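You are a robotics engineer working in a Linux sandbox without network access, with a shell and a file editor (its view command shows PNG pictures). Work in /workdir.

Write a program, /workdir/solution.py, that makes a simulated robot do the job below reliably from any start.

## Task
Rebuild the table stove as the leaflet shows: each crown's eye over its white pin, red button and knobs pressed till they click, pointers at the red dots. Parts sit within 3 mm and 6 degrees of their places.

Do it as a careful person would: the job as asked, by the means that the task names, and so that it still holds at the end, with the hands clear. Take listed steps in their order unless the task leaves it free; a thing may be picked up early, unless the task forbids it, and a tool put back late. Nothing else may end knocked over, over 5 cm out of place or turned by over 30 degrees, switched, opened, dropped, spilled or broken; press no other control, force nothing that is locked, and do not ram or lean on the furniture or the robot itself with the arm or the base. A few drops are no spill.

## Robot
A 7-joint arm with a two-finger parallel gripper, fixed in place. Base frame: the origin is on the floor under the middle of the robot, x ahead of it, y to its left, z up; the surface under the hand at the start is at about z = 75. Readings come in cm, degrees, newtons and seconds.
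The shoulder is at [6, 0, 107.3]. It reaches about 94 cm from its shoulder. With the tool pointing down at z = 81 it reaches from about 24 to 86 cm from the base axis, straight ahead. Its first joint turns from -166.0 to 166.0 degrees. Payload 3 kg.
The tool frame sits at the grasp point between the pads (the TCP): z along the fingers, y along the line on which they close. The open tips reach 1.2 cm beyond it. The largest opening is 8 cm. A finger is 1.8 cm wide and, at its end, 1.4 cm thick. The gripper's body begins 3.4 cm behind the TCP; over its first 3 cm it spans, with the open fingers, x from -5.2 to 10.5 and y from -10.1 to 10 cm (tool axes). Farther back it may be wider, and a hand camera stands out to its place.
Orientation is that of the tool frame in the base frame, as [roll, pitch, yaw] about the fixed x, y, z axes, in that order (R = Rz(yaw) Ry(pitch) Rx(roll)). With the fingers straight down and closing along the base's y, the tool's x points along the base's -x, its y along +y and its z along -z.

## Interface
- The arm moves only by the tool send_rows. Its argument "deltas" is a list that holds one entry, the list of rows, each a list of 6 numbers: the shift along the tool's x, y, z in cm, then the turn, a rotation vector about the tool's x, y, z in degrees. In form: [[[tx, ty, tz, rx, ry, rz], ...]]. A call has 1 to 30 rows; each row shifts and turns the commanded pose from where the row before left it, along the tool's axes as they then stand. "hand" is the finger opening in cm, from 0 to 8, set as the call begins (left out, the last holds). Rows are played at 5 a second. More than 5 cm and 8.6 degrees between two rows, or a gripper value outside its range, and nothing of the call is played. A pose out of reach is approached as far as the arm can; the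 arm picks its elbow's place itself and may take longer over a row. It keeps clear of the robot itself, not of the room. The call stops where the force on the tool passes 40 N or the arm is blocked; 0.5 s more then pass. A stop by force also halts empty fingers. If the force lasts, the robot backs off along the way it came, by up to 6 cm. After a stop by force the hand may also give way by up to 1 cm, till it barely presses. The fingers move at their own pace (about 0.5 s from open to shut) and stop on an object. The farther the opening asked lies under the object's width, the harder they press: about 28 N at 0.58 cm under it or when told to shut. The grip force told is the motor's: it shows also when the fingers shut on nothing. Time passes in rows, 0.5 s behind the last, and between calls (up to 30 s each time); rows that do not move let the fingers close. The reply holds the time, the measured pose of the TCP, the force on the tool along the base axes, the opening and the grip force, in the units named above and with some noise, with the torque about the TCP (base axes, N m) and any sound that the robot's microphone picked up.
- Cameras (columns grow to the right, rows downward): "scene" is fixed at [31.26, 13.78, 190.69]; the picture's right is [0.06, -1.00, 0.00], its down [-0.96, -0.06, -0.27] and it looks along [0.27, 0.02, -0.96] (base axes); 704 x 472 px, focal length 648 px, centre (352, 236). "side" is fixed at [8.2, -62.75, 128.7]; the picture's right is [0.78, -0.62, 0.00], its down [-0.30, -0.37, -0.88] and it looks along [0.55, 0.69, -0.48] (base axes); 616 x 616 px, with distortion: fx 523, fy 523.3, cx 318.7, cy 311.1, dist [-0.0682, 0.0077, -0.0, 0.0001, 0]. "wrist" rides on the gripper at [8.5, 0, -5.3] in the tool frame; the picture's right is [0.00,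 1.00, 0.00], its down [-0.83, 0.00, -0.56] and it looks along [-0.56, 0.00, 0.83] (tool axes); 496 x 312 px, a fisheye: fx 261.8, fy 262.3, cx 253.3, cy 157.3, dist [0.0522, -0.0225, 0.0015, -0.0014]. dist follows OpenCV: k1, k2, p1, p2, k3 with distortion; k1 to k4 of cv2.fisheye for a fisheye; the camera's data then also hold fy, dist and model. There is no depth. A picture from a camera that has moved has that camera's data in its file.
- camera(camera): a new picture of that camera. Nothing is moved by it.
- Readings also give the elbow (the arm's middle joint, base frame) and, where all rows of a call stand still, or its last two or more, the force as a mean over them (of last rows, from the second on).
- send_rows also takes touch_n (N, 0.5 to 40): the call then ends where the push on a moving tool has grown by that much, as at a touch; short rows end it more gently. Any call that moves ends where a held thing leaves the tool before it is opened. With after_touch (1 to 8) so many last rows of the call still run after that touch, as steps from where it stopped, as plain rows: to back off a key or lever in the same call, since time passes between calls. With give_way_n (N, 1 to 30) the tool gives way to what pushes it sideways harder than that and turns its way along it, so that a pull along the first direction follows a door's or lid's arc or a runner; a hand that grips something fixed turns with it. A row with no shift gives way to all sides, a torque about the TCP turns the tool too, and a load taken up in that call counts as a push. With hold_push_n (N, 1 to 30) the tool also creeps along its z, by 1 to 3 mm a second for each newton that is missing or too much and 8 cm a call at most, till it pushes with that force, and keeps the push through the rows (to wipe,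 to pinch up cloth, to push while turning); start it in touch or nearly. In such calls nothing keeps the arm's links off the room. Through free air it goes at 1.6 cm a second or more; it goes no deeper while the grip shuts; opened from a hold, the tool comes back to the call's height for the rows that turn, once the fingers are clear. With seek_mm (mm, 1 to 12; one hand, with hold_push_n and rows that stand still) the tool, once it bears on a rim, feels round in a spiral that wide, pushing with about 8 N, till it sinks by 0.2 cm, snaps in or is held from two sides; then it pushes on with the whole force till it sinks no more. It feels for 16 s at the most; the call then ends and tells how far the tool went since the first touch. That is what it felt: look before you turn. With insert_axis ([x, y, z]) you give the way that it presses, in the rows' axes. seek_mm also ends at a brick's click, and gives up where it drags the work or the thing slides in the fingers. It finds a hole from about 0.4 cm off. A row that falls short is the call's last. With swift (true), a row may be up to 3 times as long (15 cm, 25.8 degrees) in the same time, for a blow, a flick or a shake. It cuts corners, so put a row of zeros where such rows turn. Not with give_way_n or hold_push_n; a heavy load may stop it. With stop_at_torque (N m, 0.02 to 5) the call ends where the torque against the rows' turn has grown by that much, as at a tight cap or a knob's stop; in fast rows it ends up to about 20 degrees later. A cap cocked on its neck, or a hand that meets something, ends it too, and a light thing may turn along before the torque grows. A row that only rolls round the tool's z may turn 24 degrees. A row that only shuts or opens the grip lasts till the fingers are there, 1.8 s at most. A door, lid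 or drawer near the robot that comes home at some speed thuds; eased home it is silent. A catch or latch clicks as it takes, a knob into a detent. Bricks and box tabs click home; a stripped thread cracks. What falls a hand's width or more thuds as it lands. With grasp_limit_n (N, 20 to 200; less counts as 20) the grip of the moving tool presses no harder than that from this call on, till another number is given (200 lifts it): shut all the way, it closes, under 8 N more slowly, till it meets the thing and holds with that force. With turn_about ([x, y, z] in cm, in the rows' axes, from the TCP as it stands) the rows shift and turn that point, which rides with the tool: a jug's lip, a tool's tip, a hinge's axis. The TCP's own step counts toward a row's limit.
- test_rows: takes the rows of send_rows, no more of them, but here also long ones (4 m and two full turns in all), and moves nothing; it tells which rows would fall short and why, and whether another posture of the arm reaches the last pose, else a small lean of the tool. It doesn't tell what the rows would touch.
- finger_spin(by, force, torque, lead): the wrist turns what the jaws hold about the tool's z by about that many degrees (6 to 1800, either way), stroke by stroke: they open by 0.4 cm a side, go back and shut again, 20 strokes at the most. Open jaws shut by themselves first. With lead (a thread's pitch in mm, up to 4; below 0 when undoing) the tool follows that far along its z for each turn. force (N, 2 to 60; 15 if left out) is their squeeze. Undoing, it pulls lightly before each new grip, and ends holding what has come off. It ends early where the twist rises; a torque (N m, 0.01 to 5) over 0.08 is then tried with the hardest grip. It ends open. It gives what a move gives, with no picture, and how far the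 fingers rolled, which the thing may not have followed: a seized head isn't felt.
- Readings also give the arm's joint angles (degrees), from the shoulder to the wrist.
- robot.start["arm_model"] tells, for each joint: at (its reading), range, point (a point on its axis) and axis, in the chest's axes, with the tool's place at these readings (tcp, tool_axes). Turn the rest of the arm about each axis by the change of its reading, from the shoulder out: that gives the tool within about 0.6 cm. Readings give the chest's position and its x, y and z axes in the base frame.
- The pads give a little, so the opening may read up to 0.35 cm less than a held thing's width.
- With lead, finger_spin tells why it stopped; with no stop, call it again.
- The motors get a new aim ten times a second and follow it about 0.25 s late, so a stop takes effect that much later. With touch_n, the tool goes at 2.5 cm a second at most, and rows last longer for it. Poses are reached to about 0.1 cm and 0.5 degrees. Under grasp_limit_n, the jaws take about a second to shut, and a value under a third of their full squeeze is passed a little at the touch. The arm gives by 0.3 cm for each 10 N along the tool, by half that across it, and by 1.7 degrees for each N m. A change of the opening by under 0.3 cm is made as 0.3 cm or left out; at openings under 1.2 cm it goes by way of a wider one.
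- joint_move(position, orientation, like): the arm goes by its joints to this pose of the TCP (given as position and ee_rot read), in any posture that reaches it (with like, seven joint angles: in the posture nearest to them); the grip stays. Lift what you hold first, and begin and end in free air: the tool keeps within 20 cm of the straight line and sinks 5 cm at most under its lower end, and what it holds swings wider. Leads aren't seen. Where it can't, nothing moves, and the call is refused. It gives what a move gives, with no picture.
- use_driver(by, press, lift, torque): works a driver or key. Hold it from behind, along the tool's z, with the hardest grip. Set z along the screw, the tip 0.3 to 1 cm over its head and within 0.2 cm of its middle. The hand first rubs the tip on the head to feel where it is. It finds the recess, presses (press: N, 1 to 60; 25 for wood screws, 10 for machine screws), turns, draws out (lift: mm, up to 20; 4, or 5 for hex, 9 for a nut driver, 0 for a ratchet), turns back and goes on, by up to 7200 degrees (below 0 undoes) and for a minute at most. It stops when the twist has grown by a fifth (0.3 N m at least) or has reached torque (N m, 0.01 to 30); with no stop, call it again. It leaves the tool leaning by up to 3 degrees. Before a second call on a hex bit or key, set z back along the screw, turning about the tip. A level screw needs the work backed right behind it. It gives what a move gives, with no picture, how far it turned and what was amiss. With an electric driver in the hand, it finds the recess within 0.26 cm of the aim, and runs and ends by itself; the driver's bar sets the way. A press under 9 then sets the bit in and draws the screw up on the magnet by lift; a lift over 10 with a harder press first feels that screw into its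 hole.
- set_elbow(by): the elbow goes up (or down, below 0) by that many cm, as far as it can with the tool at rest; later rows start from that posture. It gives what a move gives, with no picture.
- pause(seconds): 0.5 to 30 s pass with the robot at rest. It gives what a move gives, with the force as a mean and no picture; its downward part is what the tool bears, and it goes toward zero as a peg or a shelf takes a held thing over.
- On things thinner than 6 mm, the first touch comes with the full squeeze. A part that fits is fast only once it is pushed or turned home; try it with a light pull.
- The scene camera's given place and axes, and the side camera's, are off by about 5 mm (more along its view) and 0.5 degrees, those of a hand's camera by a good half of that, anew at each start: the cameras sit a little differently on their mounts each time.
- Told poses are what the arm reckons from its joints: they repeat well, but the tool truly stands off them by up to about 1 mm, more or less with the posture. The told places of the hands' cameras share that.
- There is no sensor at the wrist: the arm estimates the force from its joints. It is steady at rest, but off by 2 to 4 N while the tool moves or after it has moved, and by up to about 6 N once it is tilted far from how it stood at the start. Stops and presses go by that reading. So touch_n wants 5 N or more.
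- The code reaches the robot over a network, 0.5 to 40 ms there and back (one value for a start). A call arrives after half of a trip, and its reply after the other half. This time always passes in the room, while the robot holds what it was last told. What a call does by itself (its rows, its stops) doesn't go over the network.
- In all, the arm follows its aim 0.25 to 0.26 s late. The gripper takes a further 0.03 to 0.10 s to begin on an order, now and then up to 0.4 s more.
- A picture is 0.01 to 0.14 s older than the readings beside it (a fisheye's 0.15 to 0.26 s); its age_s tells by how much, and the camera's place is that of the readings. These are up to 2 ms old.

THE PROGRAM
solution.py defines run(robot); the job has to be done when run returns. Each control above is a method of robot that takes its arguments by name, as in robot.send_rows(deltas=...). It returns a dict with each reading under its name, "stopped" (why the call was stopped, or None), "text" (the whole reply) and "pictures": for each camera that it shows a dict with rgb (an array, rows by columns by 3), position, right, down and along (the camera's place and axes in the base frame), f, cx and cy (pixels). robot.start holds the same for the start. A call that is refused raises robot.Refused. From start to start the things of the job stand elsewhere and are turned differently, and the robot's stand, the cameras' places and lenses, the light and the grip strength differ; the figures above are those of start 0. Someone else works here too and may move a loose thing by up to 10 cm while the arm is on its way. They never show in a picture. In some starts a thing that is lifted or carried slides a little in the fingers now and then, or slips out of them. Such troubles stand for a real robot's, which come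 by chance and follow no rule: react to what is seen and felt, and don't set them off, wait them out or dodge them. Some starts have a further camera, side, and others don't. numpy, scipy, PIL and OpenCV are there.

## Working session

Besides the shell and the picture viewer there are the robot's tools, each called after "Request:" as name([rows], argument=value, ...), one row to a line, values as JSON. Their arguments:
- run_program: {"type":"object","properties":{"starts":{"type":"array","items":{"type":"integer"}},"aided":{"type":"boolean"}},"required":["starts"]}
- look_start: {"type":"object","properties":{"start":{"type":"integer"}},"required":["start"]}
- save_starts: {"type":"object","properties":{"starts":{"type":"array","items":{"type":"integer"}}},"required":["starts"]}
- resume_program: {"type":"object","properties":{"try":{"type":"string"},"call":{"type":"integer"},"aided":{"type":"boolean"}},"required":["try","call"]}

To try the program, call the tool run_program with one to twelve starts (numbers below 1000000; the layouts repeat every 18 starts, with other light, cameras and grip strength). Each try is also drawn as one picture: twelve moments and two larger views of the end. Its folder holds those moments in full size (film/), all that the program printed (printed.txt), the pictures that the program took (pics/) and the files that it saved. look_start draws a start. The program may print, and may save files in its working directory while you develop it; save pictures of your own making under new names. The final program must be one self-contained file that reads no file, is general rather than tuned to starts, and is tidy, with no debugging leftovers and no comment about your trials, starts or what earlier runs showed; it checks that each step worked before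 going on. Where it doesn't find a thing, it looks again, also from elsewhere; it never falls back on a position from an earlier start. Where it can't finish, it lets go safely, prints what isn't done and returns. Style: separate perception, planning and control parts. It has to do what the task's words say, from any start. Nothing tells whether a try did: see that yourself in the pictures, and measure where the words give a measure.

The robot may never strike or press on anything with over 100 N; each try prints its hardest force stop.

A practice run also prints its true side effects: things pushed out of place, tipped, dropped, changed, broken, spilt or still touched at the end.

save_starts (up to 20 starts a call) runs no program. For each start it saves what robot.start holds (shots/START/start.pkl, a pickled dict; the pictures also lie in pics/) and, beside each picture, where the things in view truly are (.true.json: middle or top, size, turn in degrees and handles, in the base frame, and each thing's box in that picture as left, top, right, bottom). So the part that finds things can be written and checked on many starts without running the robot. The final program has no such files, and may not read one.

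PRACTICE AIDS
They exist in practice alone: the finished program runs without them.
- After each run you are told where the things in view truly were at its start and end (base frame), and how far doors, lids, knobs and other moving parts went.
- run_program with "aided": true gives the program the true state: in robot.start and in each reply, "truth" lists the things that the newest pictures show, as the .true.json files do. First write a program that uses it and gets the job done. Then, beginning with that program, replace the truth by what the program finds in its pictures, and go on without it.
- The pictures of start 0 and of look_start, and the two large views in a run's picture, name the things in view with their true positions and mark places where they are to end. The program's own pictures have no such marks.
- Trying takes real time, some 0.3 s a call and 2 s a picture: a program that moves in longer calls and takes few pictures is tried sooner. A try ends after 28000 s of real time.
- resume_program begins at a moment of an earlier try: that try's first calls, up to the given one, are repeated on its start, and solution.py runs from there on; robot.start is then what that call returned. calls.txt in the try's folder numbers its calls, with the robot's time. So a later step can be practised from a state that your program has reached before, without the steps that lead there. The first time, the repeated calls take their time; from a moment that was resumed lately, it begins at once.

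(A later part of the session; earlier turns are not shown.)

```bash
cd /workdir && wc -l src/*.py && cat build.sh && cat src/0_head.py && cat src/g_task.py
```

```text
    19 src/0_head.py
   285 src/a_geometry.py
   147 src/b_models.py
   253 src/c_camera.py
   440 src/d_perception.py
   435 src/e_planning.py
   138 src/f_control.py
   629 src/g_task.py
  2346 total
#!/bin/bash
cd /workdir
python - "$@" <<'P'
import glob,sys
parts=[open(f).read().strip('\n') for f in sorted(glob.glob('src/*.py'))]
if len(sys.argv)>1: parts.append(open('dev/tail.py').read())
open('solution.py','w').write('\n\n\n'.join(parts)+'\n')
P
python -c "
import time;t=time.time()
import solution;print('import',round(time.time()-t,1))"
"""Rebuild the table stove in the leaflet's order.

The things are found by fitting edge models to the pictures of the scene camera
and the wrist camera.  Each part is taken with a grasp that also suits its seat,
measured in the hand, seated by touch and checked by sight.
"""

import collections
import copy
import functools
import itertools
import math
from typing import NamedTuple

import cv2
import numpy as np
from numpy.lib.stride_tricks import sliding_window_view
from scipy.ndimage import maximum_filter1d
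from scipy.spatial.transform import Rotation
# ============================================================================
# The job: look, take, carry, seat and check each part in turn
# ============================================================================

ATTEMPTS, PULLS = 14, 3
ENTRY = {RING: 0.5, LARGE_CROWN: 0.9, SMALL_CROWN: 0.9, LARGE_LID: 0.7, SMALL_LID: 0.7,
         SUPPORT: 0.7, KNOB: 1.4, BUTTON: 1.0}  # height over its seat at which a part begins to engage
CLICKING = (KNOB, BUTTON)
AT_A_GLANCE, ON_CLOSE_LOOK, ON_INSPECTION = (0.26, 0.28, 3.5), (0.32, 0.38, 5.0), (0.4, 0.6, 6.0)


def misplacement(part, stove):
    """How far a part is off its seat: sideways (cm), upwards at its rim (cm) and in turn (degrees)."""
    error = inverse(stove @ part.seat) @ part.pose
    height = error[2, 3] + part.kind.radius * math.sin(math.radians(min(lean_of(error), 90)))
    twisted = abs(wrap(yaw_of(error), part.kind.period)) if part.kind.period else 0.0
    return np.array([math.hypot(*carry(error, part.kind.middle)[:2]), height, twisted])


class Job:
    def __init__(self, robot):
        self.arm = Arm(robot)
        self.cameras = Cameras(robot, self.arm)
        self.place = Workplace()
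        self.first_view = View(robot.start["pictures"]["scene"])
        self.held = self.grasp = self.goal = self.snag = None
        self.shunned, self.side, self.disturbed = [], -1, False

    # ---- getting about ------------------------------------------------------

    def room(self, *without):
        return Room(self.place, self.arm.shoulder, self.held, *without)

    def travel(self, goal, load=None):
        if self.arm.elbow_drift > (75 if self.held else 48):
            self.arm.draw_in(Posture(self.arm.shoulder, self.arm.pose).bearing)
        if self.held:
            load = carry(inverse(self.grasp.hold), cloud_of(self.held.kind.model, 1.0))
        legs = route(self.room(), self.arm.pose, self.arm.roll, goal, self.arm.width, load)
        if legs is None:
            raise Setback("there is no free way")
        for leg in legs:
            try:
                self.arm.follow(leg)
            finally:
                self.check_grip()

    def park(self):
        """Move the arm out of the scene camera's sight."""
        if self.place.board is None:
            ahead = carry(self.first_view.frame, (0, 0, 110))
            self.arm.draw_in(math.degrees(math.atan2(ahead[1], ahead[0])) + 75 * self.side)
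        else:
            self.travel(drawn_in(yaw_of(self.place.board) + 90 + 65 * self.side))

    # ---- looking -------------------------------------------------------------

    def views_of(self, point, distance, tilts):
        """Wrist pictures of a point from different sides, as far as the arm gets there."""
        self.arm.grip(8.0)
        views = []
        for tool in viewpoints(self.room(), self.cameras.mount, point, distance, tilts, self.arm.heading):
            self.travel(tool)
            views.append(self.cameras.wrist())
        return views

    def read_furniture(self, view, stove):
        """Note the stove, the board and the leaflet as a scene picture shows them."""
        board = find_board(view, stove)
        if board.score < CREDIBLE and self.place.board is None:
            raise Setback("the board is not to be seen")
        if board.score >= CREDIBLE:
            self.place.board = board.pose
        self.place.move_stove(stove)
        leaflet = find_leaflet(view, self.place.board)
        self.place.leaflet = leaflet.pose if leaflet.score > CREDIBLE else leaflet_stand(self.place.board)

    def get_bearings(self):
        """Find the stove, then calibrate both cameras on it."""
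        view = self.first_view
        for _ in range(4):
            try:
                stove = find_stove(view)
                if stove.score < CREDIBLE:
                    raise Setback("the stove is not to be seen")
                self.read_furniture(view, stove.pose)
                self.calibrate_wrist_camera()
                self.calibrate_scene_camera()
                return
            except Setback as setback:
                print(f"Looking again: {setback}.")
                self.park()
                self.side = -self.side
                view = self.cameras.view("scene")
        raise Setback("the stove was not found")

    def calibrate_wrist_camera(self):
        views = self.views_of(self.place.stove[:3, 3], 25, (0, -20, 20, 0, 20, -20))
        if len(views) < 3:
            raise Setback("the stove is out of reach")
        rough = best_fits(FITTINGS, [self.place.stove], views, 3.0, leeway(1, 1, 1, 2, 2, 3), 2, reaches=COARSE)[0]
        stove, correction = calibrate(views, rough.pose)
        if min(rate(FITTINGS, stove, [view]) for view in views) < CREDIBLE:
            raise Setback("the stove is not where it was seen")
        self.cameras.corrections["wrist"] = correction
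        self.place.move_stove(stove)

    def calibrate_scene_camera(self):
        self.park()
        view, stove = self.cameras.view("scene"), self.place.stove
        seen = best_fits(FITTINGS, [stove], [view], 2.5, leeway(2, 2, 1.5, 0.01, 0.01, 1))[0]
        if seen.score < CREDIBLE:
            raise Setback("the stove is not where it was seen")
        view.place(stove @ inverse(seen.pose) @ view.frame)
        self.cameras.corrections["scene"] = inverse(view.told) @ view.frame
        self.read_furniture(view, stove)
        self.place.take_stock(view)

    def survey(self):
        """Look over the whole table again; returns the picture."""
        self.park()
        view = self.cameras.view("scene")
        masked = [view.behind(self.place.seated_bodies())]
        if fit(FITTINGS, self.place.stove, masked, leeway(0.1, 0.1, 0.1, 0.1, 0.1, 0.2), least=0.2).score < CONVINCING:
            self.find_moved_stove(view)
        self.read_furniture(view, self.place.stove)
        self.place.take_stock(view)
        return view

    def find_moved_stove(self, view):
        self.place.move_stove(find_stove(view, self.place.seated_solids()).pose)
        if not self.track_stove(self.views_of(self.place.stove[:3, 3], 30, (0, 0))):
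            raise Setback("the stove is not to be seen")

    def track_stove(self, views, about=np.eye(4)):
        """Measure the stove anew, most exactly around a place on it; False if it isn't there."""
        if not views:
            return False
        views = [view.behind(self.place.part_bodies()) for view in views]
        slack = leeway(0.15, 0.15, *((0.1, 0.15, 0.15) if len(views) > 1 else (0.01, 0.02, 0.02)), 0.3)
        found = fit(FITTINGS, self.place.stove, views, slack, about, least=0.1)
        if found.score < CONVINCING:
            found = by_score([found, *best_fits(FITTINGS, [self.place.stove], views, 2.0, leeway(1, 1, 0.4, 2, 2, 3),
                                                about=about, reaches=COARSE, least=0.1)])[0]
        if found.score >= CREDIBLE:
            self.place.move_stove(found.pose)
        return found.score >= CREDIBLE

    def track_board(self, views, point):
        """Measure the board anew, most exactly around a point."""
        views = [view.behind(self.place.bodies()) for view in views]
        found = fit(BOARD, self.place.board, views, leeway(0.1, 0.1, 0.002, 0.002, 0.002, 0.1),
                    pose(carry(inverse(self.place.board), point)), least=0.05)
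        if found.score > CONVINCING:
            self.place.board = found.pose

    def examine(self, part, point):
        """Look closely at a point, from further sides if the part's turn is in doubt; True if it is there."""
        kind, views = part.kind, []
        for tilts in ((0, 0), (-12, -12, -12)):
            views += self.views_of(point, 17 + kind.radius, tilts)
            if not views:
                return False
            self.track_board(views, point)
            masked = [view.behind(self.place.fixed_bodies(part)) for view in views]
            found = find_near(part, point, masked, self.place)
            middle = carry(found.pose, kind.middle)
            if (found.score < CREDIBLE or np.linalg.norm(middle - point) > 7
                    or any(p.seated and p.kind is kind and p.overlaps(kind, middle) for p in self.place.parts)):
                return False
            self.place.note(part, found.pose)
            if marks_seen(kind, found.pose, masked) > CREDIBLE:
                break
            point = middle
        part.on_cloth = kind is SUPPORT and any(
            find_cloth(view, self.place, part.middle, kind.radius + 0.3) is not None for view in views)
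        return True

    def search_views(self):
        """Pictures that between them show the whole table: from either side, then with the wrist camera."""
        yield self.survey()
        self.side = -self.side
        yield self.survey()
        for spot in sorted(self.place.spots(27), key=lambda point: np.linalg.norm(point - self.place.stove[:3, 3])):
            yield from self.views_of(spot, 38, (0,))

    def locate(self, part):
        """Find a loose part: where it was last seen, else wherever a picture suggests; True if found."""
        if part.pose is not None and self.examine(part, part.middle):
            return True
        part.pose, tried = None, []
        for view in self.search_views():
            fresh = distinct([*tried, *self.place.candidates(part, view)], 2.0)[len(tried):]
            for point in fresh[:2]:
                tried.append(point)
                if self.examine(part, point):
                    return True
        part.pose = None
        return self.examine(part, carry(self.place.stove @ part.seat, part.kind.middle))

    # ---- taking and holding ----------------------------------------------------

    def approach(self, part, plan):
        """Bring the hand over a part and look once more; False if it lies otherwise than planned."""
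        grasp, source = plan
        self.arm.grip(grasp.opening)
        self.travel(backed_off(source @ grasp.take, 4.0))
        view = self.cameras.wrist().behind(self.place.fixed_bodies(part))
        found = refit(part.kind, source, [view], leeway(0.12, 0.12, 0.05, 0.4, 0.4, 0.6), grasp.take)
        if found.score < (FAINT + CREDIBLE) / 2:
            raise Setback("it is no longer where it was")
        part.pose = found.pose
        return gap(found.pose, source)[1] < 6

    def take(self, part, targets=None, least=0.1):
        """Pick up a part so that it can be brought to one of its targets; False if there is no way."""
        for _ in range(3):
            plan = plan_grasp(self.room(part), part, targets, self.shunned, least)
            if plan is None:
                return False
            if self.approach(part, plan):
                self.close_on(part, plan.grasp)
                self.lift(4.5)
                return True
        raise Setback("it is not clear how it lies")

    def close_on(self, part, grasp):
        goal = part.pose @ grasp.take
        self.arm.settle(backed_off(goal, 2.4))
        for _ in range(2):
            way = goal[:3, 3] - self.arm.pose[:3, 3]
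            if np.linalg.norm(way) > 0.25:
                self.arm.feel(way, 0.25, TOUCH_FORCE + 1)
        if gap(self.arm.pose, goal)[0] > 0.35:
            self.shunned.append(goal)
            raise Setback("the hand met something on its way down")
        self.arm.grip(0.0)
        if self.arm.empty or abs(self.arm.width - grasp.width) > (0.8 if part.kind.wide else 0.4):
            raise Setback("the fingers did not close on it")
        self.held, self.grasp, self.shunned = part, grasp, []

    def lift(self, height):
        part = self.held
        stopped = self.arm.feel(height * (part.pose[:3, 2] if lean_of(part.pose) < 5 else UP), 0.5, 2 * TOUCH_FORCE)
        self.check_grip()
        if stopped:
            self.release()
            raise Setback("it does not come away")
        part.clicked = False

    def check_grip(self):
        """Notice a part that has left the fingers; it is first looked for under the hand."""
        if self.held and (self.arm.empty or self.arm.width < self.grasp.width - 0.9):
            self.held.pose = self.place.flat_on_ground(self.arm.pose @ inverse(self.grasp.hold))
            self.held, self.disturbed = None, True
            raise Setback("it slipped out of the fingers")

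    def look_at_hand(self):
        """Measure how the part sits in the fingers; returns the picture."""
        view = self.cameras.wrist()
        self.check_grip()
        found = find_in_hand(self.held.kind, self.arm.pose, self.grasp.hold, view)
        if found.score < FAINT:
            raise Setback("it does not sit in the fingers as it should")
        self.held.pose = found.pose
        self.grasp = self.grasp._replace(hold=inverse(found.pose) @ self.arm.pose)
        return view

    def release(self):
        """Open the fingers where they are and draw them clear."""
        self.held.pose, self.held = self.arm.pose @ inverse(self.grasp.hold), None
        self.arm.grip(release_opening(self.grasp))
        self.arm.follow(straight(self.arm.pose, backed_off(self.arm.pose, 5.5), 1.2))

    def lower_to(self, resting):
        """Carry the held part over a pose, lower it till it touches and let it go."""
        self.travel(shift(z=3.0) @ resting @ self.grasp.hold)
        idle = self.arm.rest()
        self.arm.feel(-UP * 3.2, 0.2)
        self.check_grip()
        self.arm.ease(-UP, idle)
        self.release()

    def set_down(self):
        """Stand the held part on a free spot."""
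        part, room = self.held, self.room()
        part.pose = self.arm.pose @ inverse(self.grasp.hold)
        resting = plan_set_down(room, part.kind, self.grasp, free_spots(self.place, room, part)[:16:4])
        if resting is None:
            raise Setback("there is no place to set it down")
        self.lower_to(resting)
< truncated lines 332-338 >
...held:
                self.disturbed = True
                self.arm.play(straight(self.arm.pose, shift(z=2.5) @ self.arm.pose, 1.0))
                self.set_down()
        except Setback as setback:
            print(f"Letting go: {setback}.")
        if self.held:
            self.arm.feel(-UP * (self.arm.pose[2, 3] - TABLE_LEVEL), 0.4)
            self.held.pose, self.held = self.arm.pose @ inverse(self.grasp.hold), None
        self.arm.grip(min(8.0, max(self.arm.opening, self.arm.width + 1.0, 1.3)))
        if self.arm.pose[2, 3] < TABLE_LEVEL + 25:
            self.arm.play(straight(self.arm.pose, backed_off(self.arm.pose, 4.0), 1.2))

    # ---- seating ---------------------------------------------------------------

    def seats(self, part):
        return twins(part.kind, self.place.stove @ part.seat)

    def over_seat(self, part, height):
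        """The tool's pose that holds the part at a height over its seat."""
        twin = nearest_twin(part.kind, self.place.stove @ part.seat, self.goal)
        if not part.kind.period:
            twin = twin @ turn("z", yaw_of(inverse(twin) @ self.goal))
        return twin @ shift(z=height) @ self.grasp.hold

    def bring_to_seat(self, part):
        """Carry the held part over its seat."""
        _, self.goal = plan_release(self.room(), part.kind, self.seats(part), self.grasp)
        if self.goal is None:
            raise Setback("it can't be seated as it is held")
        self.travel(self.over_seat(part, ENTRY[part.kind] + 2.5))

    def line_up(self, part):
        """Hold the part just over its seat, judging both in the same picture."""
        height = ENTRY[part.kind] + 0.7
        for _ in range(6):
            planned = self.grasp.hold
            if not self.track_stove([self.look_at_hand()], part.seat):
                raise Setback("the stove is not where it was seen")
            distance, angle = gap(self.arm.pose, self.over_seat(part, height))
            if distance < 0.3 and angle < 2:
                return
            if gap(planned, self.grasp.hold)[1] > 8:
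                self.bring_to_seat(part)
            else:
                self.arm.settle(self.over_seat(part, height), DESCENT_SHIFT)

    def insert(self, part):
        """Lower the part into its seat by touch; True if it went home."""
        self.arm.settle(self.over_seat(part, ENTRY[part.kind] + 0.3))
        down, home = -self.place.stove[:3, 2], self.over_seat(part, 0.0)[:3, 3]
        idle, self.arm.clicks = self.arm.rest(), 0

        def way_left():
            return (home - self.arm.pose[:3, 3]) @ down

        for force in (TOUCH_FORCE, TOUCH_FORCE + 1):
            if way_left() > 0.2:
                self.arm.feel(down * (way_left() + 0.2), 0.1, force)
        self.check_grip()
        if way_left() > 0.4 and not part.kind.wide:
            self.arm.seek(down)
            self.check_grip()
        done = way_left() < (0.33 if part.kind.wide else 0.4)
        if done and part.kind in CLICKING:
            self.arm.press_until_click(down, idle)
            done = part.clicked = self.arm.clicks > 0
        self.arm.ease(down, idle)
        return done

    def seat(self, part):
        self.look_at_hand()
        self.bring_to_seat(part)
        for _ in range(4):
            self.line_up(part)
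            if self.insert(part):
                self.release()
                return
            self.arm.feel(self.place.stove[:3, 2], 0.4, 2 * TOUCH_FORCE)
            self.arm.settle(self.over_seat(part, ENTRY[part.kind] + 0.7), DESCENT_SHIFT)
        raise Setback("it does not go into its seat")

    # ---- checking ----------------------------------------------------------------

    def sits_well(self, part, views, limits):
        """Judge from pictures whether a part is on its seat, its marks included."""
        kind, views = part.kind, [view.behind(self.place.bodies(part)) for view in views]
        found = fit_turn(kind, self.place.stove @ part.seat, views, leeway(0.3, 0.3, 0.15, 2, 2, 4), pose(kind.middle), 0.15)
        if found.score < CREDIBLE or marks_seen(kind, found.pose, views) < FAINT:
            return False
        part.pose = found.pose
        return bool((misplacement(part, self.place.stove) < limits).all())

    def passes_close_look(self, part, limits):
        middle = carry(self.place.stove @ part.seat, part.kind.middle)
        views = self.views_of(middle, 17 + part.kind.radius, (0, 0, 0))
        return self.track_stove(views, part.seat) and self.sits_well(part, views, limits)

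    def is_home(self, part):
        """Whether a part that counts as loose is on its seat after all, as when it fell onto it."""
        near = (misplacement(part, self.place.stove) < 2 * np.array(ON_CLOSE_LOOK)).all()
        return near and (part.clicked or part.kind not in CLICKING) and self.passes_close_look(part, ON_CLOSE_LOOK)

    def verify(self, part):
        """Check the seating from where the hand is and, in doubt, from more sides."""
        self.arm.grip(8.0)
        views = [self.cameras.wrist()]
        return (self.track_stove(views, part.seat) and self.sits_well(part, views, AT_A_GLANCE)
                or self.passes_close_look(part, ON_CLOSE_LOOK))

    def inspect(self):
        """Look the stove over; a part that no longer sits right counts as loose again."""
        for _ in range(2):
            views = self.views_of(self.place.stove[:3, 3], 28, (0, 0, 0))
            if self.track_stove(views):
                break
            self.survey()
        else:
            raise Setback("the stove is not to be seen")
        for part in reversed(self.place.parts):
            if part.seated and share_in_sight(part.kind.model, part.pose,
                                              [view.behind(self.place.bodies(part)) for view in views]) > 0.3:
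                part.seated = self.sits_well(part, views, ON_INSPECTION) or self.passes_close_look(part, ON_INSPECTION)
        self.disturbed = False

    # ---- a cloth that clings to a pan support --------------------------------------

    def look_at_cloth(self, point):
        """The points covered by the cloth near a point, from a picture that has it in the middle."""
        cloth = None
        for tilt in (12, 0, 24):
            for view in self.views_of(point, 48, (tilt,)):
                cloth = find_cloth(view, self.place, point, 35)
            if cloth is not None:
                if np.linalg.norm(cloth.mean(0) - point) < 7:
                    break
                point = cloth.mean(0)
        if cloth is None:
            raise Setback("the cloth is not to be seen")
        return cloth

    def find_anchor(self, home):
        """Measure the table's front edge; returns the pose of a support that is hooked on it."""
        guess = place_at_edge(self.room(), home)
        views = self.views_of(guess[:3, 3], 25, (0, 0))
        if not views or (edge := find_table_edge(views, guess)).score < CONVINCING:
            raise Setback("the table's edge is not to be seen")
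        return hooked_on(edge.pose)

    def clear_lane(self, part):
        self.place.reserved = lane = lane_between(self.place, self.snag.anchor[:3, 3], self.snag.home)
        for other in self.place.parts:
            if (other is not part and not other.seated and other.pose is not None
                    and distance_to(lane, other.middle) < other.kind.radius + 1 and self.locate(other)):
                self.move_aside(other)

    def drag(self, part, goal, swing):
        """Move a support with its cloth to a pose, or as far as one grasp allows, turning it by about `swing`."""
        way = part.pose[:3, 3] - goal[:3, 3]
        for stop in (goal, *(self.place.flat_on_ground(pose(share * way) @ goal) for share in (0.25, 0.45, 0.65))):
            def targets(source, stop=stop):
                return [nearest_twin(SUPPORT, stop, turn("z", swing) @ source)]

            if self.take(part, targets):
                self.look_at_hand()
                self.lower_to(*targets(part.pose))
                return
        raise Setback("no grasp is in reach")

    def untangle(self, part):
        """The next step in freeing a support: hook it on the table's edge, or pull the cloth off it there."""
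        cloth = self.look_at_cloth(part.middle)
        snag = self.snag = self.snag or Snag(cloth.mean(0), part.pose, self.find_anchor(cloth.mean(0)))
        swing = swing_to_trail(snag.anchor, part.middle, cloth)
        if snag.pulls == PULLS:
            self.drag(part, snag.origin, swing)
            raise Impasse(f"a cloth is caught fast on the {part.name}")
        self.clear_lane(part)
        hooked = nearest_twin(SUPPORT, snag.anchor, part.pose)
        aside, inwards, _ = carry(inverse(snag.anchor), part.pose[:3, 3])
        if abs(aside) < 4 and abs(inwards) < 1.5 and gap(part.pose, hooked)[1] < 15 and abs(swing) < 55:
            self.pinch_cloth(plan_pinch(self.room(part), snag.anchor, cloth))
            self.pull_cloth(part)
        else:
            self.drag(part, snag.anchor, swing)

    def pinch_cloth(self, tool):
        if tool is None:
            raise Setback("the cloth is out of reach")
        self.arm.grip(6.0)
        self.travel(shift(z=5) @ tool)
        idle = self.arm.rest()
        self.arm.feel(-UP * 7.5, 0.3, TOUCH_FORCE + 1)
        self.arm.ease(-UP, idle)
        self.arm.grip(0.0)
        if self.arm.empty:
            raise Setback("the fingers did not close on the cloth")

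    def drop_cloth(self):
        self.snag.cloth = self.arm.pose[:3, 3]
        self.arm.grip(5.0)
        self.arm.follow(straight(self.arm.pose, shift(z=8) @ self.arm.pose, 2.0))

    def pull_cloth(self, part):
        """Wind the pinched cloth round the fingers and pull it slowly off the anchored support."""
        arm = self.arm
        pull = plan_pull(self.room(part), part.middle, arm.pose[:3, 3])
        if len(pull) < 3:
            raise Setback("there is no room to pull the cloth")
        self.snag.pulls += 1
        winding = sweep(arm.shoulder, arm.pose, arm.roll, pull[0])
        if not arm.play(winding + through(pull, 0.25), touch_n=TEAR_FORCE):
            arm.play(straight(arm.pose, pose(-1.5 * self.place.board[:3, 1]) @ arm.pose, 0.5))
        self.drop_cloth()

    def put_cloth_back(self, part):
        """Bring the freed cloth home: in the fingers as far as the arm reaches, then with the support as a rake."""
        home, before = self.snag.home, math.inf
        while True:
            self.place.reserved = cloth = self.look_at_cloth(self.snag.cloth)
            middle = self.snag.cloth = cloth.mean(0)
            left = np.linalg.norm(middle - home)
            if left < 3 or left > before - 0.5:
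                break
            before, room = left, self.room()
            pinch, goal = reaching_out(room, middle + 1.5 * UP), plan_cloth_release(room, middle, home)
            if pinch is not None and goal is not None and gap(pinch, goal)[0] > 6:
                self.pinch_cloth(pinch)
                self.travel(goal, np.zeros((1, 3)))
                self.drop_cloth()
            elif self.locate(part):
                self.rake(part, rake_stroke(self.place, cloth, home))
        self.snag = None

    def rake(self, part, stroke):
        """Take the support along as much of a stroke as the arm reaches, and set it down."""
        for last in range(len(stroke), len(stroke) // 2, -2):
            ends = twins(SUPPORT, stroke[last - 1])
            if self.take(part, lambda _: ends):
                break
        else:
            return
        self.look_at_hand()
        _, goal = plan_release(self.room(), SUPPORT, ends, self.grasp)
        if goal is not None:
            tools = [T @ inverse(ends[0]) @ goal @ self.grasp.hold for T in stroke[:last]]
            self.travel(tools[0])
            self.arm.play(tools, touch_n=2 * TOUCH_FORCE)
            self.arm.follow(straight(self.arm.pose, shift(z=1.5) @ tools[0], 1.2))
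            self.check_grip()
        self.set_down()

    # ---- the leaflet's steps -----------------------------------------------------

    def move_aside(self, part, least=0.1):
        """Stand a part upright on a free spot; False if there is no way to take it."""
        if not self.take(part, least=least):
            return False
        self.set_down()
        return True

    def make_room(self, part):
        """For a part that can't be seated from where it lies: move it, or else what hems it in."""
        if self.move_aside(part):
            return
        for other in self.place.neighbours(part):
            if plan_grasp(self.room(part, other), part, shunned=self.shunned):
                if self.locate(other) and self.move_aside(other):
                    return
        self.shunned = []
        if not self.move_aside(part, least=-0.3):
            raise Setback("no grasp is in reach")

    def advance(self, part):
        """Seat a part, or do what has to be done first."""
        found = self.locate(part)
        part.seated = found and self.is_home(part)
        if self.disturbed:
            self.inspect()
        if part is not self.next_part():
            return
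        for other in self.place.in_the_way(part):
            other.seated = False
            if self.locate(other) and self.place.on_stove(other.middle):
                self.make_room(other)
                return
        if not found:
            raise Setback("it is not to be seen")
        if part.on_cloth:
            self.untangle(part)
        elif self.snag and part.kind is SUPPORT:
            self.put_cloth_back(part)
        elif self.take(part, lambda _: self.seats(part)):
            self.seat(part)
            part.seated = self.verify(part)
            if not part.seated:
                self.disturbed = True
                raise Setback("it does not sit right")
        else:
            self.make_room(part)

    def next_part(self):
        return next((part for part in self.place.parts if not part.seated), None)

    def rebuild(self):
        self.get_bearings()
        attempts = collections.Counter()
        while attempts[part := self.next_part()] < ATTEMPTS:
            attempts[part] += 1
            try:
                if part is None:
                    self.inspect()
                    if self.next_part() is None:
                        return
                else:
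                    self.advance(part)
            except Setback as setback:
                print(f"The {part.name if part else 'last look'}: {setback}.")
                self.let_go()
        raise Setback("too many attempts have failed")


def run(robot):
    job = Job(robot)
    try:
        job.rebuild()
        job.park()
    except (Setback, Impasse, robot.Refused) as setback:
        print(f"Stopped: {setback}.")
        job.let_go()
    missing = [part.name for part in job.place.parts if not part.seated]
    print(f"Not done: {', '.join(missing)}." if missing else "The stove is rebuilt.")
```

```bash
cd /workdir && cat src/f_control.py && cat dev/x3.py && cat dev/tail.py
```

```text
# ============================================================================
# Control: moving, touching and gripping
# ============================================================================

TOUCH_FORCE, SEEK_FORCE, TEAR_FORCE, PRESS_FORCE = 6.0, 10.0, 28.0, 30.0
CLEAR_LEVEL = TABLE_LEVEL + 23
GIVE = 0.035  # cm by which the arm yields for each newton along the tool


class Setback(Exception):
    """A step did not go as planned."""


class Impasse(Exception):
    """The job can't be finished."""


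class Arm:
    def __init__(self, robot):
        self.robot, self.state = robot, robot.start
        chest = pose(robot.start["chest position"], np.array(robot.start["chest axes"]).T)
        self.shoulder = carry(chest, robot.start["arm_model"]["point"][1])
        self.opening, self.clicks = robot.start["grip_width"], 0

    @property
    def pose(self):
        return pose(self.state["position"], Rotation.from_euler("xyz", self.state["ee_rot"], degrees=True).as_matrix())

    @property
    def roll(self):
        return self.state["joint angles"][6]

    @property
    def elbow_drift(self):
        return abs(self.state["joint angles"][2])

    @property
    def heading(self):
        return lean_and_heading(self.pose)[1]

    @property
    def width(self):
        return self.state["grip_width"]

    @property
    def empty(self):
        """Whether the fingers have met."""
        return self.width < 0.05

    def play(self, poses, **options):
        """Go through the poses, a row for each; False if the robot stopped on the way."""
        self.opening = options.get("hand", self.opening)
        steps = [untwist(inverse(A) @ B) for A, B in zip([self.pose, *poses], poses)]
        rows = [[*map(float, step[:3]), *map(math.degrees, step[3:])] for step in steps]
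        for first in range(0, len(rows), 30):
            self.state = self.robot.send_rows(deltas=[rows[first:first + 30]], **options)
            self.clicks += any(word in str(self.state.get("heard")) for word in ("snap", "click"))
            if self.state["stopped"]:
                return False
        return True

    def follow(self, poses, **options):
        """Go through poses in free air."""
        if not self.play(poses, **options):
            raise Setback(f"the arm was stopped ({self.state['stopped']})")
        distance, angle = gap(self.pose, poses[-1])
        if distance > 1.0 or angle > 4:
            raise Setback("the arm fell short of its goal")

    def settle(self, goal, step=2.0):
        """Go to a pose in free air as exactly as the arm can."""
        self.follow(straight(self.pose, goal, step))
        distance, angle = gap(self.pose, goal)
        if distance > 0.06 or angle > 0.3:
            self.follow([goal])

    def rise_to(self, level):
        """Go straight up as far towards a level as the arm gets."""
        if self.pose[2, 3] < level - 0.5:
            self.play(straight(self.pose, shift(z=level - self.pose[2, 3]) @ self.pose, CARRY_SHIFT))

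    def draw_in(self, bearing):
        """Go by the joints to a pose near the robot, with the elbow straight over the arm."""
        roll = float(np.clip(self.roll, *np.add(ROLL_LIMITS, (30, -30))))
        goal = drawn_in(bearing, roll)
        self.rise_to(CLEAR_LEVEL)
        self.state = self.robot.joint_move(
            position=goal[:3, 3].tolist(), like=[bearing, -30, 0, 142, 0, 68, roll],
            orientation=Rotation.from_matrix(goal[:3, :3]).as_euler("xyz", degrees=True).tolist())
        if gap(self.pose, goal)[0] > 3:
            raise Setback("the arm could not be drawn in")

    def rest(self):
        """Stand still; returns the mean force on the tool."""
        self.play([self.pose] * 3)
        return np.array(self.state.get("mean force", self.state["force"]))

    def grip(self, opening):
        if opening != self.opening:
            self.play([self.pose] * 4, hand=float(opening))

    def feel(self, way, step, force=TOUCH_FORCE):
        """Move by the vector `way` until something is touched; True if it was."""
        start = self.pose
        return not self.play(straight(start, pose(way) @ start, step), touch_n=force)

    def seek(self, direction):
        """Bear on a rim and feel round in a small spiral till the held part sinks in."""
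        axis = self.pose[:3, :3].T @ direction
        self.play([self.pose] * 3, hold_push_n=SEEK_FORCE, seek_mm=3.0, insert_axis=axis.tolist())

    def press_until_click(self, direction, idle):
        """Push harder step by step till a click is heard or the force allowed is reached."""
        for _ in range(12):
            if self.clicks or (idle - self.state["force"]) @ direction > PRESS_FORCE:
                break
            self.play([pose(direction * 0.08 * k) @ self.pose for k in (1, 2)])

    def ease(self, direction, idle):
        """Take the push along a direction off the tool."""
        push = (idle - self.state["force"]) @ direction
        if push > 4:
            self.play([pose(-direction * GIVE * (push - 3)) @ self.pose])


class Cameras:
    def __init__(self, robot, arm):
        self.robot, self.arm = robot, arm
        self.mount = inverse(arm.pose) @ View(robot.start["pictures"]["wrist"]).told
        self.corrections = {}

    def view(self, name):
        return View(self.robot.camera(camera=name)["pictures"][name], self.corrections.get(name))

    def wrist(self):
        """A wrist picture taken at rest, with the fingers masked out."""
        self.arm.rest()
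        return self.view("wrist").behind([(finger_shadow(self.arm.width), self.arm.pose)])

_play0=Arm.play
def _play(a,poses,**o):
    if o.get('touch_n')!=TEAR_FORCE or not _STEP: return _play0(a,poses,**o)
    out=[]; r=True
    for k in range(0,len(poses),4):
        r=_play0(a,poses[k:k+4],**o); out.append(f"{a.state['position'][0]:.1f}:{-a.state['force'][0]:.0f}")
        if not r: break
    _print('   pull',r,a.width,' '.join(out))
    return r
_STEP=True
Arm.play=_play
def _run(robot):
    j=_job(robot); part=j.next_part(); _tr(robot,'start')
    for n in range(9):
        if not part.on_cloth and j.snag is None and n: break
        try: j.advance(part)
        except Setback as e: print(e); j.let_go()
        except Impasse as e: print(e); j.let_go(); break
        _tr(robot,f'step {n}')
    j.park(); _tr(robot,'end')
# ---- development only ----
import pickle, time, sys, traceback
def _P(T): return None if T is None else f"({T[0,3]:.2f} {T[1,3]:.2f} {T[2,3]:.2f} yaw {yaw_of(T):.1f} lean {lean_of(T):.1f})"
def _U(T): u=untwist(T); return f"[{u[0]:.2f} {u[1]:.2f} {u[2]:.2f} | {np.degrees(u[3]):.1f} {np.degrees(u[4]):.1f} {np.degrees(u[5]):.1f}]"
class _Rec:
    def __init__(s,r): s.r=r; s.start=r.start; s.Refused=r.Refused; s.log=[('start',None,r.start)]; s.last=r.start
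    def __getattr__(s,n):
        def call(**k):
            out=getattr(s.r,n)(**k); s.log.append((n,k,out))
            if n!='camera':
                s.last=out
                if out.get('stopped') or out.get('heard') or 'short' in out.get('text',''): _say('   !',str(out.get('stopped'))[:60],out.get('heard'),out['position'],out['force'],out['grip_width'], 'SHORT' if 'short' in out['text'] else '')
            return out
        return call
_R=[None]; _LOG=[]
def _say(*a):
    line=f"#{len(_R[0].log)-1} t{_R[0].last['clock']:.0f} "+' '.join(map(str,a)); _LOG.append(line)
    if _VERBOSE: _print(line)
_VERBOSE=False; _print=print
def print(*a): _say('>>>',*a); _VERBOSE or _print(_LOG[-1])
def _wrap(owner,name,fmt):
    f=getattr(owner,name) if owner else globals()[name]
    def g(*a,**k):
        r=f(*a,**k)
        try: _say(name,fmt(r,*a))
        except Exception as e: _say(name,'fmt',repr(e))
        return r
    if owner: setattr(owner,name,g)
    else: globals()[name]=g
def _desc(T):
    p=Posture(np.array([6,0,107.3]),T); l,h=lean_and_heading(T); return f"head {h:.0f} lean {np.degrees(np.linalg.norm(l)):.0f} reach {p.reach:.1f} bend {p.bend:.0f} roll {p.roll:.0f}"
_wrap(None,'calibrate',lambda r,v,s:f"{len(v)} views stove {_P(r[0])} corr {_U(r[1])} rates {[round(float(rate(FITTINGS,r[0],[x])),2) for x in v]}")
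_wrap(Workplace,'take_stock',lambda r,w,*a:'; '.join(f"{p.name} {_P(p.pose)}" for p in w.parts if not p.seated))
_wrap(Job,'examine',lambda r,j,p,pt:f"{p.name} at {np.round(pt,1)} -> {r} {_P(p.pose)}")
_wrap(None,'find_in_hand',lambda r,k,tool,hold,v:f"score {r.score:.2f} change {_U(inverse(hold)@inverse(r.pose)@tool)} width {_R[0].last['grip_width']}")
_wrap(None,'plan_grasp',lambda r,room,p,*a:f"{p.name} "+(f"cost {r.grasp.cost:.1f} {_U(r.grasp.take@DOWN)} {_desc(r.source@r.grasp.take)}" if r else 'NONE'))
_wrap(None,'plan_set_down',lambda r,room,k,g,s:f"{_P(r)} {_desc(r@g.hold)}")
_wrap(Workplace,'candidates',lambda r,w,p,v:f"{p.name} {[np.round(x,1).tolist() for x in r]}")
_wrap(Job,'insert',lambda r,j,p:f"{p.name} {r} left {_U(inverse(j.over_seat(p,0))@j.arm.pose)} {_desc(j.arm.pose)} j7 {j.arm.roll}")
_wrap(Job,'sits_well',lambda r,j,p,v,l:f"{p.name} {r} {len(v)}v {_U(inverse(j.place.stove@p.seat)@p.pose)} sight {share_in_sight(p.kind.model,p.pose,[x.behind(j.place.bodies(p)) for x in v]):.2f}")
_wrap(Arm,'draw_in',lambda r,a,b:f"{b:.0f} {a.state['joint angles']}")
_wrap(Job,'advance',lambda r,j,p:f"==== {p.name} {p.seated}")
_wrap(Job,'inspect',lambda r,j:f"==== {[p.name for p in j.place.parts if not p.seated]}")
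_wrap(None,'find_stove',lambda r,*a:f"{r.score:.2f} {_P(r.pose)}")
_fit0=fit; _id0=identify; _ft0=fit_turn
def fit(*a,**k):
    r=_fit0(*a,**k); c=sys._getframe(1).f_code.co_name
    if c in('find_near','track_stove','track_board','survey'): _say('  fit in',c,f"score {r.score:.2f} change {_U(inverse(a[1]@(a[4] if len(a)>4 else np.eye(4)))@r.pose@(a[4] if len(a)>4 else np.eye(4)))}")
    return r
def fit_turn(*a,**k):
    r=_ft0(*a,**k); c=sys._getframe(1).f_code.co_name
    if c in('refit','sits_well') and a[0].marks: _say('  turn in',c,f"score {r.score:.2f} marks {marks_seen(a[0],r.pose,a[2]):.2f} change {_U(inverse(a[1])@r.pose)}")
    return r
_rf0=refit
def refit(*a,**k):
    r=_rf0(*a,**k)
    if sys._getframe(1).f_code.co_name=='approach': _say('  refit',f"score {r.score:.2f} marks {marks_seen(a[0],r.pose,a[2]):.2f} change {_U(inverse(a[1])@r.pose)}")
    return r
def identify(*a,**k):
    r=_id0(*a,**k)
    if sys._getframe(1).f_code.co_name=='find_near': _say('  identify',f"{len(a[2])} views score {r.score:.2f} marks {marks_seen(a[0],r.pose,a[2]):.2f} {_P(r.pose)}")
    return r
_SNAP={}
def _snap(j):
    w=j.place
    return dict(stove=w.stove,board=w.board,leaflet=w.leaflet,parts=[(p.pose,p.seated) for p in w.parts],corr=dict(j.cameras.corrections),mount=j.cameras.mount,shoulder=j.arm.shoulder,side=j.side,opening=j.arm.opening)
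_adv0=Job.advance
def _adv(j,p):
    _SNAP[len(_R[0].log)-1]=_snap(j); return _adv0(j,p)
Job.advance=_adv
_wrap(Job,'is_home',lambda r,j,p:f"{p.name} {r}")
_wrap(Job,'look_at_cloth',lambda r,j,p:f"{np.round(r.mean(0),1)} area {len(r)/4:.0f} home {j.snag and np.round(j.snag.home,1)}")
_wrap(None,'plan_pinch',lambda r,*a:f"{_P(r)} {_desc(r)}")
_wrap(None,'plan_cloth_release',lambda r,*a:f"{_P(r)} {_desc(r)}")
_wrap(None,'rake_stroke',lambda r,*a:f"{_P(r[0])} -> {_P(r[-1])}")
_wrap(None,'plan_pull',lambda r,*a:f"{len(r)} {_P(r[0])} {_desc(r[0])} -> {_P(r[-1])} {_desc(r[-1])}")
_wrap(None,'find_table_edge',lambda r,v,g:f"{r.score:.2f} {_P(r.pose)} {_U(inverse(g)@r.pose)}")
_wrap(None,'swing_to_trail',lambda r,*a:f'{r:.0f}')
_run=run
def run(robot):
    _R[0]=_Rec(robot); t0=time.process_time()
    try: _run(_R[0])
    except Exception: _print(traceback.format_exc())
    finally:
        _say('cpu',round(time.process_time()-t0))
        open('log.txt','w').write('\n'.join(_LOG)+'\n')
        for n,k,o in _R[0].log:
            for p in o.get('pictures',{}).values(): p['rgb']=cv2.imencode('.png',np.asarray(p['rgb'],np.uint8))[1]
        pickle.dump(_R[0].log,open('rec.pkl','wb')); pickle.dump(_SNAP,open('snap.pkl','wb'))
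```

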